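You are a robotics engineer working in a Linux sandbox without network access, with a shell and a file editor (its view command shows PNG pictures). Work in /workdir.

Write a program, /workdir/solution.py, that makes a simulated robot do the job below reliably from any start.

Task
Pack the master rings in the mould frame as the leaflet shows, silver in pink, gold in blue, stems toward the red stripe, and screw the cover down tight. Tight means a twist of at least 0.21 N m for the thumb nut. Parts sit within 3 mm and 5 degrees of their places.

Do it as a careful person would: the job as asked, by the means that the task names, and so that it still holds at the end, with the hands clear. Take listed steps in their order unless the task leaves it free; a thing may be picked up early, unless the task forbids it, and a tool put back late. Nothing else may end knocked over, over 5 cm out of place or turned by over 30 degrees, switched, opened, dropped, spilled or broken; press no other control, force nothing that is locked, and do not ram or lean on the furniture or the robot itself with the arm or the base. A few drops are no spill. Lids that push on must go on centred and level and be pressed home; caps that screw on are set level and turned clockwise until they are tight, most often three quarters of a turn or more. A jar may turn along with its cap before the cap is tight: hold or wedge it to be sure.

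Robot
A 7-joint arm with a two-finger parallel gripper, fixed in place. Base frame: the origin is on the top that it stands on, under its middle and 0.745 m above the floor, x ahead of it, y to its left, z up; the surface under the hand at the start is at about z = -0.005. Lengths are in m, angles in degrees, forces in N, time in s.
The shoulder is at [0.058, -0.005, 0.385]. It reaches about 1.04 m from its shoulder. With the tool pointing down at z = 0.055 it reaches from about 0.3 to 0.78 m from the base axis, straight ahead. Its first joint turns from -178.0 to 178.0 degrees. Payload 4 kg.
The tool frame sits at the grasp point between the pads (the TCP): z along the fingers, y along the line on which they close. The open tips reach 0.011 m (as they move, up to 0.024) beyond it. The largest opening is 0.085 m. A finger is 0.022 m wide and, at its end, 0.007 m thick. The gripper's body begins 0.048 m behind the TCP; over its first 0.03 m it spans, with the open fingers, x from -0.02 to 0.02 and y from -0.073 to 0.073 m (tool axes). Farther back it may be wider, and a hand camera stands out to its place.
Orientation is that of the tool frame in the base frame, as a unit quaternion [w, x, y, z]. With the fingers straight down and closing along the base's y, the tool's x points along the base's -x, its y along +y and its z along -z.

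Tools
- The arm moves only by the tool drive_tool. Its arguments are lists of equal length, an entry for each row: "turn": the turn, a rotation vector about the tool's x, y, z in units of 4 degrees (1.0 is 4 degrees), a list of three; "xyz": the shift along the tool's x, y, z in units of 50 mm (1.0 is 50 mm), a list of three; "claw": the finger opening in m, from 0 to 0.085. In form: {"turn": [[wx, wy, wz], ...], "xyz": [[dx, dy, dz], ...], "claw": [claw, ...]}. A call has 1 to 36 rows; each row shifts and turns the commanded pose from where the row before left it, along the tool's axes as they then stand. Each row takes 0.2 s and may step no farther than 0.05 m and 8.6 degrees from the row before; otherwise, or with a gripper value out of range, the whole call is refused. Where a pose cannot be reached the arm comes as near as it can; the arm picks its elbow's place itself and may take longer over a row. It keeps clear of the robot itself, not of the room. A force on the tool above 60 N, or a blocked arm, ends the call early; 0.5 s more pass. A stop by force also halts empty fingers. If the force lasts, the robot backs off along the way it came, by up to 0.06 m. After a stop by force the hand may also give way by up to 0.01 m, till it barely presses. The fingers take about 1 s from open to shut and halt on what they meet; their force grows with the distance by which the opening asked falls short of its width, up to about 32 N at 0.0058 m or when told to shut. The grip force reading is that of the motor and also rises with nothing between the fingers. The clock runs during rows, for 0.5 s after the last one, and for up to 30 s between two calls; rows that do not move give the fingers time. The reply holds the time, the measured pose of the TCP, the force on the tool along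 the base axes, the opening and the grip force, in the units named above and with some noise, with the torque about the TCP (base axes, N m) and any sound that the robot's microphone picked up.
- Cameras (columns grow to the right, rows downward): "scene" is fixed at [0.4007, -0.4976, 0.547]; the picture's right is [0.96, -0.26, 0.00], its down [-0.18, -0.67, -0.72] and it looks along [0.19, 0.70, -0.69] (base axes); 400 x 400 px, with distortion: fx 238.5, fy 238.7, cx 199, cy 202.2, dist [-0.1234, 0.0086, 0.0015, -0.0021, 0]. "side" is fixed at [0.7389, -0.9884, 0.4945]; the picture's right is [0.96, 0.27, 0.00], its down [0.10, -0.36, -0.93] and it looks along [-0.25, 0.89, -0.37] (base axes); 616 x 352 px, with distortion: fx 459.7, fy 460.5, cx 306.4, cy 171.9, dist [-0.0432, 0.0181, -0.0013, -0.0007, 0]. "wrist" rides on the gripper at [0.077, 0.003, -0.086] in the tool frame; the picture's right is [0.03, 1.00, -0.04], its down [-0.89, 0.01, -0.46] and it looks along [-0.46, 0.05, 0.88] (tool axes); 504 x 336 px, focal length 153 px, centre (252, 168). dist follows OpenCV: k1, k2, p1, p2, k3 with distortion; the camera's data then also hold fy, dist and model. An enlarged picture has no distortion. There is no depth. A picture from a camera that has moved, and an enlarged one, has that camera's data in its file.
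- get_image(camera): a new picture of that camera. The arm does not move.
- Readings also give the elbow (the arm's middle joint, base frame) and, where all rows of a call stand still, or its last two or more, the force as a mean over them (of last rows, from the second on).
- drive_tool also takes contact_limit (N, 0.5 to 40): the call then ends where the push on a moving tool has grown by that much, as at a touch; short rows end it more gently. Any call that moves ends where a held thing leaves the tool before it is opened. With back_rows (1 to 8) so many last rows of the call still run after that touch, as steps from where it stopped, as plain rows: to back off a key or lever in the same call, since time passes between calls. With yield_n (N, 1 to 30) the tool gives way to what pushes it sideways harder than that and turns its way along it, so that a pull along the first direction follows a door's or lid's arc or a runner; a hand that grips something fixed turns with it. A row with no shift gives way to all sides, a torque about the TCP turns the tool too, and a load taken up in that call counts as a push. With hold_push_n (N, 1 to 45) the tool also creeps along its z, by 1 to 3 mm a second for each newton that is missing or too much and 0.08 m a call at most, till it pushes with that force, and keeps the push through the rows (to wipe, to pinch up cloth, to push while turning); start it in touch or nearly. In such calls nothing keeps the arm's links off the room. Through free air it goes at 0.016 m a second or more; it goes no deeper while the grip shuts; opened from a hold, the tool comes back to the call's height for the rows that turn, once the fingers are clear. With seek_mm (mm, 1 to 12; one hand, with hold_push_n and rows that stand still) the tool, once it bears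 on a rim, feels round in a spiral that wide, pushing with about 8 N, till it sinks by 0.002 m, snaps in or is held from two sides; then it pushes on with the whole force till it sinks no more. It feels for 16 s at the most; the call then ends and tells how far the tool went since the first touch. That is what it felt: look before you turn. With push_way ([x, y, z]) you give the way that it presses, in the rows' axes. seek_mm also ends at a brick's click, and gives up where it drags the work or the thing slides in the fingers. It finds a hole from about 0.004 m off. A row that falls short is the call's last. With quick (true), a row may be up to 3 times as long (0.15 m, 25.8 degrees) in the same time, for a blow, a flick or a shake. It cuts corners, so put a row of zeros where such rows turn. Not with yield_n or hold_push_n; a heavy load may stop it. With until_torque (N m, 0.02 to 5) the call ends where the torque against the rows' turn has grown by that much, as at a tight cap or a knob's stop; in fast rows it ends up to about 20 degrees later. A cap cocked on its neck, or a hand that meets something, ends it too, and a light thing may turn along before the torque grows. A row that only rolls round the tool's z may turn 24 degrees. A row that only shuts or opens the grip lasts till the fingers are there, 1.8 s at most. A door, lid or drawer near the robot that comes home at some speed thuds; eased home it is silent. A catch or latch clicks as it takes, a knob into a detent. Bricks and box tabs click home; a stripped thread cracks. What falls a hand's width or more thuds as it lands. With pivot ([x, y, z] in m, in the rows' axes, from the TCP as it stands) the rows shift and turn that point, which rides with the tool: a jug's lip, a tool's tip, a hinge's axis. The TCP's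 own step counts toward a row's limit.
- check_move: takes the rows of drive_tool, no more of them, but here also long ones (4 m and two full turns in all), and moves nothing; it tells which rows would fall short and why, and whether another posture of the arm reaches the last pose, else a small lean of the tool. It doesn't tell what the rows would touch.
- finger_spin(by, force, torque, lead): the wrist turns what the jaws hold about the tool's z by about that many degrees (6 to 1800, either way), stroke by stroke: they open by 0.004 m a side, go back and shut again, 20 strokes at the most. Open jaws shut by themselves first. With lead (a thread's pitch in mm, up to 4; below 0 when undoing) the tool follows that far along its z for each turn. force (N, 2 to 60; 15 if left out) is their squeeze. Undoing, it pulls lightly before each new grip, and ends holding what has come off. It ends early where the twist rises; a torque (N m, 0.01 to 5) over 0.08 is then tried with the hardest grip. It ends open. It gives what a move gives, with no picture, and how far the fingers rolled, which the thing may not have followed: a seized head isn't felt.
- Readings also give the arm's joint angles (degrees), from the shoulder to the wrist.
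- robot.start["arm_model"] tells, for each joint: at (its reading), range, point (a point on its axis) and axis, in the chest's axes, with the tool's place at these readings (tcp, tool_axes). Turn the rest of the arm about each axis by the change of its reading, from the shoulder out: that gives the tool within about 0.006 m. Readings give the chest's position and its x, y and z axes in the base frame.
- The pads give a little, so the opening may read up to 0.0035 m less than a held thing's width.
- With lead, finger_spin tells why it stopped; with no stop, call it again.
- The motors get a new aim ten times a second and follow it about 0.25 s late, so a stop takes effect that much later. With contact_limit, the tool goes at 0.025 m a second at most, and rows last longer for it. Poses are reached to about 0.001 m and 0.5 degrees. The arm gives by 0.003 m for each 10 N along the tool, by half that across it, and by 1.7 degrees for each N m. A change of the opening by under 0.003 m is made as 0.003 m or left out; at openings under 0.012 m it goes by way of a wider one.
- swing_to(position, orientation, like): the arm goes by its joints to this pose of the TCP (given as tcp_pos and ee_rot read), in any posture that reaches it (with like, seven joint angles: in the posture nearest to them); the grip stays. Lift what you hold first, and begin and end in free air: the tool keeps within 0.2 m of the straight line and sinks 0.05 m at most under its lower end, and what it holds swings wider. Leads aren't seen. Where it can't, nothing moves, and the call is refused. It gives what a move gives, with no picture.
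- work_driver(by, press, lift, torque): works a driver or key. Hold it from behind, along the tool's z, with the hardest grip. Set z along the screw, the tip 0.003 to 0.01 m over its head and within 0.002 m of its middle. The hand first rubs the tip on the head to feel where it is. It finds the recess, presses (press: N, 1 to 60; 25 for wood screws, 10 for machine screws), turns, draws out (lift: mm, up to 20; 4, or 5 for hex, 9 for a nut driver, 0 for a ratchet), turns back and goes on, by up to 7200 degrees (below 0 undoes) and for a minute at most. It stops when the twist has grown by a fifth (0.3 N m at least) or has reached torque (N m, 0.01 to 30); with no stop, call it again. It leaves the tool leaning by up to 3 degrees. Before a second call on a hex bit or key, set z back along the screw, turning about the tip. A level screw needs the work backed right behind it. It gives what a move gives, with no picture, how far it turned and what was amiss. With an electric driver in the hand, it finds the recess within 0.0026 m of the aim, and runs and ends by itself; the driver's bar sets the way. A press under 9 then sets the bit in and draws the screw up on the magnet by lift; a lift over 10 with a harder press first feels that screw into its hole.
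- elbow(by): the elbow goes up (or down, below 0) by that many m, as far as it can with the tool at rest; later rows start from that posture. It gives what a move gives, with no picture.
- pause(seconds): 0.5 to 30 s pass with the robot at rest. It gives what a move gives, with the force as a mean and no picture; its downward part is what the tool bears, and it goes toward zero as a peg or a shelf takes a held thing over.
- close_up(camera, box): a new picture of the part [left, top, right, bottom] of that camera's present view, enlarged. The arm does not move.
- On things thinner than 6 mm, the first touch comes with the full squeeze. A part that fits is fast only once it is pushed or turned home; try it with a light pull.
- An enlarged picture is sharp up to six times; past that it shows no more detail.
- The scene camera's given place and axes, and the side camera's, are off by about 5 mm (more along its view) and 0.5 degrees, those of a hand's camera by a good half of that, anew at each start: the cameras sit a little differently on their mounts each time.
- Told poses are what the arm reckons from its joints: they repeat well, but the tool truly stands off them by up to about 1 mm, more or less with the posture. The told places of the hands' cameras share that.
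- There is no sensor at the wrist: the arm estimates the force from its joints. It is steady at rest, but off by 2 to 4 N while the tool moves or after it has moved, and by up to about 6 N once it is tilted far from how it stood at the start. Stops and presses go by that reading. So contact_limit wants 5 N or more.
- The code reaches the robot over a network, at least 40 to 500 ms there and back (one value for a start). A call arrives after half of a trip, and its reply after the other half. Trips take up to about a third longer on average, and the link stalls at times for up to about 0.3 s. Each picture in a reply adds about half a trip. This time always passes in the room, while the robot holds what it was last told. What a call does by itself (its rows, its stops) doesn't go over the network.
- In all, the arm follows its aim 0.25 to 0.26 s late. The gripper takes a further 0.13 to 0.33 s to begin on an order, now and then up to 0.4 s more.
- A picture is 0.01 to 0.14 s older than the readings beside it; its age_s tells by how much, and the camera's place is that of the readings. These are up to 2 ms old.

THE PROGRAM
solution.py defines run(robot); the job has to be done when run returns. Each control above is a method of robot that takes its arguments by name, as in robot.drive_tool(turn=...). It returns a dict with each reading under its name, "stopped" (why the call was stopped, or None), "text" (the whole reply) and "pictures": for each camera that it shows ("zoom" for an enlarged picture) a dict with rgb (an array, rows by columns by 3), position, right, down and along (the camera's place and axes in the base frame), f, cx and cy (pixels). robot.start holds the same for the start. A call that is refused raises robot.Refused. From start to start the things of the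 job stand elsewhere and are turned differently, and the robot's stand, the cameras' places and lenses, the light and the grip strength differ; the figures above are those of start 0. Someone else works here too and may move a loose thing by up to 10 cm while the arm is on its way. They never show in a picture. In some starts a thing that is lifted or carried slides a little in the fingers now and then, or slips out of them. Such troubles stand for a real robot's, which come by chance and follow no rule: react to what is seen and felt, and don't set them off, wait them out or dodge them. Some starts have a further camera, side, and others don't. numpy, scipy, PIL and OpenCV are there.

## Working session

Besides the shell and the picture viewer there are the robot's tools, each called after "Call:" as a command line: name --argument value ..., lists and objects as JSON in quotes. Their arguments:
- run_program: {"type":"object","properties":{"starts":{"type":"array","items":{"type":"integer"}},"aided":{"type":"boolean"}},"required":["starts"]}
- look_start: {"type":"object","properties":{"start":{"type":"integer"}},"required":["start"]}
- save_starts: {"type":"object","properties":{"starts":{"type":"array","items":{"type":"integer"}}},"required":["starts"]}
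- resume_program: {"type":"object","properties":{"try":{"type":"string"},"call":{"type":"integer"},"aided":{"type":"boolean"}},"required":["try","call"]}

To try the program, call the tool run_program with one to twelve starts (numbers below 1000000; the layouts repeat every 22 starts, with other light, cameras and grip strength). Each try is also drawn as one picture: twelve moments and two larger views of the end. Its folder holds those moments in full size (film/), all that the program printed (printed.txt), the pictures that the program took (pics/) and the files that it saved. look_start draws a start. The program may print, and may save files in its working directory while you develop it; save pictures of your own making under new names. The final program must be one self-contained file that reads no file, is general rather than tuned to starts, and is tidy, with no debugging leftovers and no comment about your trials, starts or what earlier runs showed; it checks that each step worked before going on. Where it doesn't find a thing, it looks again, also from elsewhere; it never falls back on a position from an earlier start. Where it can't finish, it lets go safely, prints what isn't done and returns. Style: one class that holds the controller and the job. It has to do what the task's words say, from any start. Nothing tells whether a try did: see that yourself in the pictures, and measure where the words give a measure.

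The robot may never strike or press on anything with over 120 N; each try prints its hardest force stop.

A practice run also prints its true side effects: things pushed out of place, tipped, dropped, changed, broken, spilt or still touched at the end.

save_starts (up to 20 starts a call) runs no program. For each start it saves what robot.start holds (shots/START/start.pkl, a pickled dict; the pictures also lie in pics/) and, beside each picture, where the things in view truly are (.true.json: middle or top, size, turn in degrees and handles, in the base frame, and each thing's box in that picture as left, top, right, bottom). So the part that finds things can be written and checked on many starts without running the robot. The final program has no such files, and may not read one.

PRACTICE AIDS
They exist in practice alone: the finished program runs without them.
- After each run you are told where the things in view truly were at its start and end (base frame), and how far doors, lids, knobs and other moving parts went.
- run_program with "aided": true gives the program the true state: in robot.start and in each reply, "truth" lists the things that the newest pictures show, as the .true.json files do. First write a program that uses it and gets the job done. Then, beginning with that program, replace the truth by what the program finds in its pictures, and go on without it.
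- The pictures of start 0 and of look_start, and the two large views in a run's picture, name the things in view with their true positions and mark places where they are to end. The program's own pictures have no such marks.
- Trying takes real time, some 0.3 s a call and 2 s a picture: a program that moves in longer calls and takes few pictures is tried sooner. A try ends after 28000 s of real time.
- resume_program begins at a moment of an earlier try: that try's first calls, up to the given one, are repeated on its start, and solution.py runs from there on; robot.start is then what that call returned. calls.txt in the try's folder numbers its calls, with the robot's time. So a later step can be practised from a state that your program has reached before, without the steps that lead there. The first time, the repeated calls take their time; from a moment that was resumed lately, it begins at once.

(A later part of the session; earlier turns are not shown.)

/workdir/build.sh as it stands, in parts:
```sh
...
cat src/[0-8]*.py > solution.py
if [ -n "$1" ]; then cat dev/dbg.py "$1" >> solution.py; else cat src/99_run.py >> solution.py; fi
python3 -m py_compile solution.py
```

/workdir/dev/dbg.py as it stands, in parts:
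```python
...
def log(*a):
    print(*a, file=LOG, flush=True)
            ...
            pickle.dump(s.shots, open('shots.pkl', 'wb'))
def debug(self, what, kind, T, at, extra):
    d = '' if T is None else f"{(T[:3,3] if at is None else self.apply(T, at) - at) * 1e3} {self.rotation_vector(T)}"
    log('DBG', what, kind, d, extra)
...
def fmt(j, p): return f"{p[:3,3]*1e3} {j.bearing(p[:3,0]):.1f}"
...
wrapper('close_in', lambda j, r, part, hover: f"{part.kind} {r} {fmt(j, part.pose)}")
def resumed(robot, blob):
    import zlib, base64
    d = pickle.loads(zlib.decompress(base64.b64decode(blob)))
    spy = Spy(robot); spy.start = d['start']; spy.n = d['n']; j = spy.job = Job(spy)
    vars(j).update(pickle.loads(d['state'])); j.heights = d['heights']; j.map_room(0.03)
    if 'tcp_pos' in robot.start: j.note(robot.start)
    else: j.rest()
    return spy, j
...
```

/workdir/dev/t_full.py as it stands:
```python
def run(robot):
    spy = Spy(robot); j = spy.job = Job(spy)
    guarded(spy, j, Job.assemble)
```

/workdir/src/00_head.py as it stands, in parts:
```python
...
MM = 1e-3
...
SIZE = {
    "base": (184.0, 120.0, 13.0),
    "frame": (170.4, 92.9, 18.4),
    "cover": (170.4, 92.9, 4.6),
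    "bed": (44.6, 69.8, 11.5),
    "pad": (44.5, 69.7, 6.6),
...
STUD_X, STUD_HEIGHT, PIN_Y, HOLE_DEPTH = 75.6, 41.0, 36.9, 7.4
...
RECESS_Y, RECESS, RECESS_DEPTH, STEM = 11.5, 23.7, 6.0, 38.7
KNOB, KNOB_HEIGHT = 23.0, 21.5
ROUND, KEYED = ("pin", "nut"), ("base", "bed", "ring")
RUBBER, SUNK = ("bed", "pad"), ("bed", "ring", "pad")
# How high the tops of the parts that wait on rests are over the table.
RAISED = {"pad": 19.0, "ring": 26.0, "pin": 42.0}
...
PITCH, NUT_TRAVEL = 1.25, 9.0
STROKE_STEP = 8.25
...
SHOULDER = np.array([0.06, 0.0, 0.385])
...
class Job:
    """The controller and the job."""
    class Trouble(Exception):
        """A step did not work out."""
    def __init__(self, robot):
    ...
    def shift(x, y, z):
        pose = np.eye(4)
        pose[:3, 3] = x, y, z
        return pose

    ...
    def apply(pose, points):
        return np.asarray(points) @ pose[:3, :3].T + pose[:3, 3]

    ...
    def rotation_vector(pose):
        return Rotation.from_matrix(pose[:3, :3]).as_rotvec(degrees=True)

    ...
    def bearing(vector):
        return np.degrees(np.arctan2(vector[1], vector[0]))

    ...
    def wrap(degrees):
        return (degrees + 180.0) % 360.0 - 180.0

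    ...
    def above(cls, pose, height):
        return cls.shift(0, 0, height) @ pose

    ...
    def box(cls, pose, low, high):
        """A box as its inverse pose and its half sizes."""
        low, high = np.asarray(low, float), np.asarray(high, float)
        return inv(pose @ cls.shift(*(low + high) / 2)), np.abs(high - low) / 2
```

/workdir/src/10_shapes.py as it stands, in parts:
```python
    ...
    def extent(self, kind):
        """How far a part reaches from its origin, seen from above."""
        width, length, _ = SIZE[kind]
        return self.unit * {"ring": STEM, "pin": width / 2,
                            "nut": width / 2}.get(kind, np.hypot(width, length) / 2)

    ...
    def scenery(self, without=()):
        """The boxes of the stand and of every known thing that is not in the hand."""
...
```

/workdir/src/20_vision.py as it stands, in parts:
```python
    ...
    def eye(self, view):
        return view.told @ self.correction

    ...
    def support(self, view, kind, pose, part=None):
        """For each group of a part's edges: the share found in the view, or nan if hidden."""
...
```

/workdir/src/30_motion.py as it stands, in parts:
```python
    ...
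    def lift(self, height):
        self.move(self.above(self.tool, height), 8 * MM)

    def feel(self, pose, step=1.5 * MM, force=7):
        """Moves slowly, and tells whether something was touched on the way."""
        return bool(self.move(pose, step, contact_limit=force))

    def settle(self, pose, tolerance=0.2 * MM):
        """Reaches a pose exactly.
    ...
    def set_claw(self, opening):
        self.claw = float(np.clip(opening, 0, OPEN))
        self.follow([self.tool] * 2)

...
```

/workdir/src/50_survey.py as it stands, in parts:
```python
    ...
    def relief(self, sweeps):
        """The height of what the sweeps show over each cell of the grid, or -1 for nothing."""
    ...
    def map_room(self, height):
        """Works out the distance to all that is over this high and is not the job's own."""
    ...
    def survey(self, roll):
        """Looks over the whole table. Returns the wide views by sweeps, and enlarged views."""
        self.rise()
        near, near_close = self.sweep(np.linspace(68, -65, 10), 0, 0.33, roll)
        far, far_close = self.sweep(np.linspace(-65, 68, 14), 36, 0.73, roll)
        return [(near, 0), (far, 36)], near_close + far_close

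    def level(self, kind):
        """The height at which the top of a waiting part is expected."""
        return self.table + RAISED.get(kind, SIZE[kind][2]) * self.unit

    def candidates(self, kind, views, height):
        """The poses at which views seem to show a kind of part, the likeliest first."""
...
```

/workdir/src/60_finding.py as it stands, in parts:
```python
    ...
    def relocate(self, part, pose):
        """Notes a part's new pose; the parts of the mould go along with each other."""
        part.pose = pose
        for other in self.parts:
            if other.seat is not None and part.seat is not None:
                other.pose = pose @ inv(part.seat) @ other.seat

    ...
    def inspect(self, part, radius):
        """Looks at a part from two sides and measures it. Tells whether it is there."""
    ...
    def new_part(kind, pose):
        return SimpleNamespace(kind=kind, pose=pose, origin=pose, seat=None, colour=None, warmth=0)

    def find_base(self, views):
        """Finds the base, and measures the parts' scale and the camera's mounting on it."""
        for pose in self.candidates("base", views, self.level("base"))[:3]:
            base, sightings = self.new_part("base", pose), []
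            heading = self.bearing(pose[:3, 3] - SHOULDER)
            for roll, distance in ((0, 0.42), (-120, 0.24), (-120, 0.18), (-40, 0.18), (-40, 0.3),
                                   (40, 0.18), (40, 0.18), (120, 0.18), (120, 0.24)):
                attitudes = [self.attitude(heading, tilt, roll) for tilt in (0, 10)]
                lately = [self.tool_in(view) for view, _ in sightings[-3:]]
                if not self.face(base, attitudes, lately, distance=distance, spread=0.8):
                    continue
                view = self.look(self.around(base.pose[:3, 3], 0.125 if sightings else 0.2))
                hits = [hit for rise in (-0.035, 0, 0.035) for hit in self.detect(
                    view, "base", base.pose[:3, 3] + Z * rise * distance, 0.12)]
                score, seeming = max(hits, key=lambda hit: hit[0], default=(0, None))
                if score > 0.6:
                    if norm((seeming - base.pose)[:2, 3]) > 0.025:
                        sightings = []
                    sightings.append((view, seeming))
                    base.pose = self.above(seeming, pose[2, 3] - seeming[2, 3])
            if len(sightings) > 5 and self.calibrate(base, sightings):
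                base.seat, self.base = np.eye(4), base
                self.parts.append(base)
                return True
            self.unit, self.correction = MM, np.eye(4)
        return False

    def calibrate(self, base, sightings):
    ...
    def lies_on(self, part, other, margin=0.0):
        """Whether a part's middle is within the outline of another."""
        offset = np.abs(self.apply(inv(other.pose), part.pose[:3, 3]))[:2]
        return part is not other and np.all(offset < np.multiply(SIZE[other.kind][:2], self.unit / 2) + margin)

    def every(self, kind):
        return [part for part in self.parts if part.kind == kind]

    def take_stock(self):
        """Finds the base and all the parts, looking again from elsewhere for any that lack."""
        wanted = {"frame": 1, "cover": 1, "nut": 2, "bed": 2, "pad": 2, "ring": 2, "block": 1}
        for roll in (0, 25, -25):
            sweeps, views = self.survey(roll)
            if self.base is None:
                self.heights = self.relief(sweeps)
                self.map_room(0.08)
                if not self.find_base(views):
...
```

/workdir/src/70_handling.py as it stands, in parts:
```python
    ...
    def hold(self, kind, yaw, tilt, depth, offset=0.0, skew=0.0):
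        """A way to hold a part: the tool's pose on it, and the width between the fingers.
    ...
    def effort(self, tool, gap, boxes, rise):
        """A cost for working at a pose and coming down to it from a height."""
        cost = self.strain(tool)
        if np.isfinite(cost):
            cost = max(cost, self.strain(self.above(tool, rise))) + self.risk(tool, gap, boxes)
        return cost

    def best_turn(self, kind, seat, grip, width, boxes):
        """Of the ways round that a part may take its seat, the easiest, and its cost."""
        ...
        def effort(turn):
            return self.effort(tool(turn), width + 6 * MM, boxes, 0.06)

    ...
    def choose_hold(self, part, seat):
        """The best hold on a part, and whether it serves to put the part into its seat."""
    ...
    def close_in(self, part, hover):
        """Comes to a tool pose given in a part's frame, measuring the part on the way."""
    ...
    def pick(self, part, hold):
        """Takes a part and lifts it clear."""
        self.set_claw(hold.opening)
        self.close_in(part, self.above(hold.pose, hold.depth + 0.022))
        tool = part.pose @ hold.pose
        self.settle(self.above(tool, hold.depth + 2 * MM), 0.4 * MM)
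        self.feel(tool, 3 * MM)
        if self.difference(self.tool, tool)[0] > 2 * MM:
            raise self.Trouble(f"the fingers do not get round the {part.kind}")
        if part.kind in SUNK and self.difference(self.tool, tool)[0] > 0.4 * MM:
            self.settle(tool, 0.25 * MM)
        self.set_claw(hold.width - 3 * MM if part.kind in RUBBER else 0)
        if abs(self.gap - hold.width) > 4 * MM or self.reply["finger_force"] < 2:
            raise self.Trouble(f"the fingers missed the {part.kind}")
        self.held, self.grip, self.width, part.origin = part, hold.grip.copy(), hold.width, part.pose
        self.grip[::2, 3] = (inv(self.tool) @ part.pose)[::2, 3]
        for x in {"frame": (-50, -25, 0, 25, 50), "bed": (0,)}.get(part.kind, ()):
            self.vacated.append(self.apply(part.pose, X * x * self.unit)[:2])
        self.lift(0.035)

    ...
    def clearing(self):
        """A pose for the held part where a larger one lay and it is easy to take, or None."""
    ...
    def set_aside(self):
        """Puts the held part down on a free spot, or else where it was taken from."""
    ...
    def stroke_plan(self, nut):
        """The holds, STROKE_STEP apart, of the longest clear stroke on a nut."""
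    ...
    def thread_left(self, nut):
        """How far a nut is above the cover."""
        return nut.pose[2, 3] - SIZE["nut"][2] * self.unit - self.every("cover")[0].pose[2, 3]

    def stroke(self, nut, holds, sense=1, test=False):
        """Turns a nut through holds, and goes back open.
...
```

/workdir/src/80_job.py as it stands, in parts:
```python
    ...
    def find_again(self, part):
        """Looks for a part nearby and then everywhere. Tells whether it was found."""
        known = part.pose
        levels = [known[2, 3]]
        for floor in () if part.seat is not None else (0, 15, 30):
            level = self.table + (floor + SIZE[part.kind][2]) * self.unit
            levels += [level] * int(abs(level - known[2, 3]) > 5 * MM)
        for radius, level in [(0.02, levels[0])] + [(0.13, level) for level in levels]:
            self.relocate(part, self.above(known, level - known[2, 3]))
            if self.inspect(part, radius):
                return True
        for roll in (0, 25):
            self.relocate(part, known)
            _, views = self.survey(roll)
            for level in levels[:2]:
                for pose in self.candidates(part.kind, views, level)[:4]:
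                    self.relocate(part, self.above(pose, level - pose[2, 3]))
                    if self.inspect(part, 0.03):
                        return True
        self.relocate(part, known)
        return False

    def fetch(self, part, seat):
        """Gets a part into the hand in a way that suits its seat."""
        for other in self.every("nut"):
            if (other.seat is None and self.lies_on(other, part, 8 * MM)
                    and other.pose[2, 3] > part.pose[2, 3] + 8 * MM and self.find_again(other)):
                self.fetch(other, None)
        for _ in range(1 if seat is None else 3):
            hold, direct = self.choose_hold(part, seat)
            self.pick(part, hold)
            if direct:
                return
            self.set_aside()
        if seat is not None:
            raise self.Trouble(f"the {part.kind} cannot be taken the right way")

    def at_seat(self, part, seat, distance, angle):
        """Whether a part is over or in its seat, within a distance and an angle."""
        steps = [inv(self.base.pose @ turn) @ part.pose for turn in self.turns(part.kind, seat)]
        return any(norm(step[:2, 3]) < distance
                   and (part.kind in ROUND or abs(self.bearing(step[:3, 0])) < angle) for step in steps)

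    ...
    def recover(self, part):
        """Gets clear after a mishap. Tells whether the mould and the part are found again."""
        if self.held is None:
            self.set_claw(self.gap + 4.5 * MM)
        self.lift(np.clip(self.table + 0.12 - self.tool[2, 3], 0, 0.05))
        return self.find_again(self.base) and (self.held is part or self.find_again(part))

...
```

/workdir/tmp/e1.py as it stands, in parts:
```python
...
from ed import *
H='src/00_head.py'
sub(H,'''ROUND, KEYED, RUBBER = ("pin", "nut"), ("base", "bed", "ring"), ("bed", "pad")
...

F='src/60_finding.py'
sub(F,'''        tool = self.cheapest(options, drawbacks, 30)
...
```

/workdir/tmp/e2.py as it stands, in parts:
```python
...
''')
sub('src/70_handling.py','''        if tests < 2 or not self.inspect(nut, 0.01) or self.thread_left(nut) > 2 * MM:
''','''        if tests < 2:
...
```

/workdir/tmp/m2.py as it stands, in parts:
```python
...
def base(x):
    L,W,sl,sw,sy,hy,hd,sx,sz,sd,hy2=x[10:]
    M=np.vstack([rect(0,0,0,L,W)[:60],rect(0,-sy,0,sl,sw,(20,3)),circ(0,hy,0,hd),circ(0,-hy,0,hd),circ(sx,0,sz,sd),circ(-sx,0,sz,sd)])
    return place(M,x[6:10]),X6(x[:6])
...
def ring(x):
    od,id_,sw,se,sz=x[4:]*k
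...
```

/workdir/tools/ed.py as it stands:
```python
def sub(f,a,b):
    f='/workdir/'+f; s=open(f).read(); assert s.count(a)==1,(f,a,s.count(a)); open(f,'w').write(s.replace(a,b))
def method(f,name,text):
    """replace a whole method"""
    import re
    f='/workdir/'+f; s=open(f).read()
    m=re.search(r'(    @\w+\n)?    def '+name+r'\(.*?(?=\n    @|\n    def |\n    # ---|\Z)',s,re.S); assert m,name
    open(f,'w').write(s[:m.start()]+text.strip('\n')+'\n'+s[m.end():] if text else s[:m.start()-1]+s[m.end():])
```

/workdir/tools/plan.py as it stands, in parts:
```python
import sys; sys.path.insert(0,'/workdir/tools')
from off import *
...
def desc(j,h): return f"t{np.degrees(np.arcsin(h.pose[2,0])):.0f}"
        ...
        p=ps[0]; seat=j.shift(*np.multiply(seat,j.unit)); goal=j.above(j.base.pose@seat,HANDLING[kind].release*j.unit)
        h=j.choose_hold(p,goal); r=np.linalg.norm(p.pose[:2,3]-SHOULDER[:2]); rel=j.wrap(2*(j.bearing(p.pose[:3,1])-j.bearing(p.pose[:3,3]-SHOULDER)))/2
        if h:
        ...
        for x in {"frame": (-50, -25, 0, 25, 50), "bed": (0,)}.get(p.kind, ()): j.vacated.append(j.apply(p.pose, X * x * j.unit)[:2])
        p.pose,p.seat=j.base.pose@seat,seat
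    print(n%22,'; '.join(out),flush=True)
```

```bash
cd /workdir && cat > tmp/e3.py <<'E'
import sys; sys.path.insert(0,'/workdir/tools')
from ed import *
G='src/70_handling.py'; J='src/80_job.py'; F='src/60_finding.py'
method(G,'tighten','''
    def straddle(self, nut, hold):
        """Brings the open fingers down beside a nut on its stud."""
        self.set_claw(hold.opening)
        self.close_in(nut, self.above(hold.pose, 0.03))
        self.settle(self.above(nut.pose @ hold.pose, hold.depth + 2 * MM), 0.3 * MM)
        self.feel(nut.pose @ hold.pose, 3 * MM)

    def tighten(self, nut):
        """Screws a nut down till it passes the test of its twist twice running."""
        holds, passed = self.stroke_plan(nut), 0
        self.straddle(nut, holds[0])
        for _ in range(12 + int(3600 / STROKE_STEP / (len(holds) - 1))):
            if self.stroke(nut, holds) or passed or self.thread_left(nut) < 0.1 * MM:
                passed = passed + 1 if self.stroke(nut, holds, test=True) else 0
            if passed == 2:
                return self.lift(0.035)
        raise self.Trouble("the nut does not get tight")

    def unscrew(self, nut):
        """Turns a nut back till it is off the thread."""
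        holds = self.stroke_plan(nut)[::-1]
        self.straddle(nut, holds[0])
        while self.thread_left(nut) < (NUT_TRAVEL + PITCH) * self.unit:
            self.stroke(nut, holds, -1)
        self.lift(0.035)
''')
sub(J,'''                    if self.held is None:
                        self.fetch(part, high)''','''                    if self.held is None:
                        self.fetch(part, high)''')
sub(J,'''        for other in self.every("nut"):
''','''        if part.kind == "nut" and seat is not None and self.at_seat(part, seat, 4 * MM, 0):
            self.unscrew(part)
        for other in self.every("nut"):
''')
sub(J,'''            self.relocate(part, known)
            _, views''','''            self.relocate(part, known)
            if self.held:
                self.set_aside()
            _, views''')
method(F,'take_stock','''
    def search(self, roll):
        """Surveys the table, and inspects what may be the things that still lack."""
        sweeps, views = self.survey(roll)
        if self.base is None:
            self.heights = self.relief(sweeps)
            self.map_room(0.08)
            self.find_base(views)
            self.heights = self.relief(sweeps)
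        for kind, count in STOCK.items():
            if kind != "pin" and len(self.every(kind)) < count:
                self.gather(kind, self.candidates(kind, views, self.level(kind))[:count + 3], 0.03)
        for block in self.every("block"):
            middle = self.shift(*block.pose[:2, 3], self.level("pin"))
            self.gather("pin", [middle] * 4, self.extent("block"))
            if len(self.every("pin")) < 2:
                self.parts = [part for part in self.parts if part is not block]

    def take_stock(self):
        """Finds the base and all the parts, looking again from elsewhere for any that lack."""
        for roll in (0, 25, -25, 0):
            try:
                self.search(roll)
            except self.Trouble:
                self.lift(0.03)
            lacking = [kind for kind, count in STOCK.items() if len(self.every(kind)) < count]
            if not lacking:
                break
        else:
            raise self.Trouble("not found: " + ", ".join(lacking))
        silver, gold = sorted(self.every("ring"), key=lambda ring: ring.warmth)
        silver.colour, gold.colour = "silver", "gold"
        for part in self.every("ring") + self.every("pad"):
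            x, y, height = np.divide(SIZE[part.kind], (2, 2, 1)) * self.unit
            self.rests.append(self.box(part.pose, (-x, -y, self.table - part.pose[2, 3]), (x, y, -height)))
        self.map_room(0.03)
''')
method(F,'gather','''
    def gather(self, kind, poses, radius):
        """Inspects poses until no part of a kind lacks."""
        for pose in poses:
            part = self.new_part(kind, pose)
            free = kind in ROUND or not any(self.lies_on(part, other) for other in self.parts)
            if len(self.every(kind)) < STOCK[kind] and free and self.inspect(part, radius):
                self.parts.append(part)
''')
sub(F,'''                self.parts.append(base)
                return True
            self.unit, self.correction = MM, np.eye(4)
        return False
''','''                self.parts.append(base)
                return
            self.unit, self.correction = MM, np.eye(4)
        raise self.Trouble("the base is not to be seen")
''')
sub('src/00_head.py','''# How high the tops''','''STOCK = {"base": 1, "frame": 1, "cover": 1, "nut": 2, "bed": 2, "pad": 2, "ring": 2, "block": 1, "pin": 2}
# How high the tops''')
D='dev/dbg.py'
s=open('/workdir/'+D).read()
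a=s.index('def debug('); b=s.index('def resumed(')
s=s[:a]+'''def fmt(j, p): return f"{np.round(p[:3,3]*1e3,1)} {j.bearing(p[:3,0]):.1f}"
def wrapper(name, after, before=None):
    f = getattr(Job, name)
    def g(self, *a, **k):
        t = time.process_time(); b = before(self, *a, **k) if before else None; r = f(self, *a, **k)
        try: log('DBG', name, after(self, r if before is None else (r, b), *a, **k), f'cpu {time.process_time() - t:.1f}')
        except Exception as e: log('DBG', name, 'ERR', repr(e))
        return r
    setattr(Job, name, g)
NAME = {'base':'mould clamp base','frame':'double mould frame','cover':'cover plate','bed':'rubber bed','pad':'rubber pad','ring':'master ring','pin':'guide pin','nut':'thumb nut','block':'pin block'}
def versus(j, kind, pose, frame=None):
    h = SIZE[kind][2]
    c = j.apply(pose, np.multiply({'base': (0, 0, (STUD_HEIGHT - h) / 2), 'cover': (0, 0, (KNOB_HEIGHT - h) / 2), 'ring': (0, (11 - STEM) / 2, -3)}.get(kind, (0, 0, -h / 2)), j.unit))
    ts = [t for t in j.robot.truth or [] if t['name'] == NAME[kind]]
    if not ts: return ''
    t = min(ts, key=lambda t: norm(t['centre'] - c)); R = (pose if frame is None else frame)[:3, :3]
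    dy = 0 if kind in ROUND else j.wrap((t['yaw'] - j.bearing(pose[:3, 0])) * (1 if kind in KEYED else 2)) / (1 if kind in KEYED else 2)
    return f"TRUE {np.round((t['centre'] - c) @ R * 1e3, 1)} yaw {dy:.1f} tilt {t['tilt']}/{np.degrees(np.arccos(min(1, pose[2,2]))):.0f}"
wrapper('sight', lambda j, r, part, radius: f"{part.kind} {part.colour} r{radius:.3f} " + (f"{fmt(j, r[1])} {j.support(r[0], part.kind, r[1], part)}" if r else 'NONE ' + versus(j, part.kind, part.pose)))
wrapper('measure', lambda j, r, part, s: f"{part.kind} {fmt(j, part.pose)} {r} {versus(j, part.kind, part.pose)}")
wrapper('calibrate', lambda j, r, b, s: f"{r} unit {j.unit*1e3:.4f} table {j.table*1e3:.2f} corr {j.correction[:3,3]*1e3} {j.rotation_vector(j.correction)} {fmt(j, b.pose)}")
wrapper('probe', lambda j, r, *a, **k: f"{r*1e3:.2f}")
wrapper('choose_hold', lambda j, r, part, seat: f"{part.kind} yaw {j.bearing(r[0].pose[:3,0]):.0f} tilt {np.degrees(np.arcsin(r[0].pose[2,0])):.0f} direct {r[1]}")
wrapper('close_in', lambda j, r, part, hover: f"{part.kind} {fmt(j, part.pose)} {versus(j, part.kind, part.pose)}")
wrapper('check_grip', lambda j, r: f"{j.held.kind} {r[0]:.2f} d {np.round((j.grip - r[1])[:3,3]*1e3,1)} {np.round(j.rotation_vector(j.grip @ inv(r[1])),1)} {versus(j, j.held.kind, j.tool @ j.grip, j.tool)}", lambda j: j.grip.copy())
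wrapper('place', lambda j, r, seat: f"{r[1].kind} done", lambda j, seat: j.held)
wrapper('confirm', lambda j, r, part, seat: f"{part.kind} {np.round((part.seat - seat)[:3,3]*1e3,1)} {versus(j, part.kind, j.base.pose @ seat)}")
wrapper('stroke', lambda j, r, nut, holds, sense=1, test=False: f"{len(holds)} test {test} {r} left {j.thread_left(nut)*1e3:.2f}")
wrapper('find_again', lambda j, r, part: f"{part.kind} {r} {fmt(j, part.pose)}")
def _trouble(self, *a):
    Exception.__init__(self, *a); log('DBG TROUBLE', *a, '/'.join(f.name for f in traceback.extract_stack()[:-1] if f.name in vars(Job)))
Job.Trouble.__init__ = _trouble
'''+s[b:]
open('/workdir/'+D,'w').write(s)
sub('dev/t_full.py','Job.assemble','Job.run')
s=open('/workdir/tools/plan.py').read()
a=s.index("        h=j.choose_hold(p,goal); r="); b=s.index('        for x in {"frame"')
s=s[:a]+'''        r=np.linalg.norm(p.pose[:2,3]-SHOULDER[:2]); rel=j.wrap(2*(j.bearing(p.pose[:3,1])-j.bearing(p.pose[:3,3]-SHOULDER)))/2; t0=time.time()
        try: h,direct=j.choose_hold(p,seat)
        except j.Trouble: out.append(f"{kind}(r{r:.2f},{rel:.0f}):NONE"); h=None
        if time.time()-t0>10: out.append(f'cpu{time.time()-t0:.0f}')
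        if h and direct:
            a=j.effort(p.pose@h.pose,h.opening,j.scenery(),.04); b=j.best_turn(kind,seat,h.grip,h.width,j.scenery([p]))[1]
            if a>4 or b>6 or abs(h.pose[2,0])>.3: out.append(f"{kind}(r{r:.2f},{rel:.0f}):{desc(j,h)} {a:.0f}/{b:.0f}")
        elif h:
            out.append(f"{kind}(r{r:.2f},{rel:.0f}):RELAY {desc(j,h)} {j.effort(p.pose@h.pose,h.opening,j.scenery(),.04):.0f}")
            j.held,j.grip,j.tool,j.gap=p,h.grip,p.pose@h.pose,h.width
            c=j.clearing(); j.held=None
            if c is None: out.append('NO SPOT')
            else: p.pose=c; h,direct=j.choose_hold(p,seat); out.append(f"-> r{np.linalg.norm(p.pose[:2,3]-SHOULDER[:2]):.2f} {desc(j,h)} {'' if direct else 'AGAIN'}")
'''+s[b:]
s=s.replace('''        p.pose,p.seat=j.base.pose@seat,seat
''','''        p.pose,p.seat=j.base.pose@seat,seat
        if kind=='nut':
            try: hs=j.stroke_plan(p); out+=[f"stroke {len(hs)} {desc(j,hs[0])}"]*(len(hs)<25)
            except j.Trouble: out.append('NO STROKE')
''')
open('/workdir/tools/plan.py','w').write(s)
E
python3 tmp/e3.py; ./build.sh dev/t_full.py; time OMP_NUM_THREADS=1 bash tools/planall.sh
```

```text
0 frame(r0.14,35):t-25 2/1; ring(r0.45,-13):t-5 5/5; pad(r0.83,-90):RELAY t25 0; -> r0.28 t0 
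1 cover(r0.18,22):t-20 0/0
2 ring(r0.50,11):t-5 6/3; pad(r0.85,54):RELAY t45 2; -> r0.28 t0 ; nut(r0.85,27):t45 10/0
3 cover(r0.16,5):t-20 1/0; stroke 21 t-8
4 frame(r0.23,-82):t15 4/0; pad(r0.92,39):RELAY t55 2; -> r0.38 t0 
5 
6 
7 pad(r0.79,68):RELAY t35 2; -> r0.45 t0 ; nut(r0.79,-15):t20 0/0
8 frame(r0.18,-71):t-25 2/2; pad(r0.87,-90):RELAY t35 0; -> r0.37 t0 
9 bed(r0.13,-11):RELAY t-25 0; -> r0.31 t0 ; stroke 13 t-8
10 ring(r0.74,62):t10 1/6; pad(r0.88,42):RELAY t50 2; -> r0.68 t0 
11 
12 bed(r0.44,29):t10 8/0; pad(r0.86,47):RELAY t45 1; -> r0.63 t0 ; cover(r0.19,51):t-20 0/0
13 pad(r0.79,35):RELAY t20 0; -> r0.33 t0 
14 pad(r0.83,-85):RELAY t25 0; -> r0.67 t0 
15 frame(r0.24,15):t-20 0/0; bed(r0.84,-77):RELAY t30 21; -> r0.64 t0 ; pad(r0.80,-57):RELAY t35 2; -> r0.64 t0 ; nut(r0.26,41):t5 5/0
16 frame(r0.17,19):t-20 1/0; pad(r0.80,48):RELAY t30 0; -> r0.46 t0 ; nut(r0.84,30):t-30 1/0
17 pad(r0.88,82):RELAY t40 0; -> r0.41 t0 ; nut(r0.81,-68):t25 0/0
18 frame(r0.18,22):t-20 0/0
19 pad(r0.89,43):RELAY t50 2; -> r0.38 t0 ; nut(r0.84,-22):t30 0/0
real	0m46.046s
user	1m25.448s
sys	0m1.543s
```

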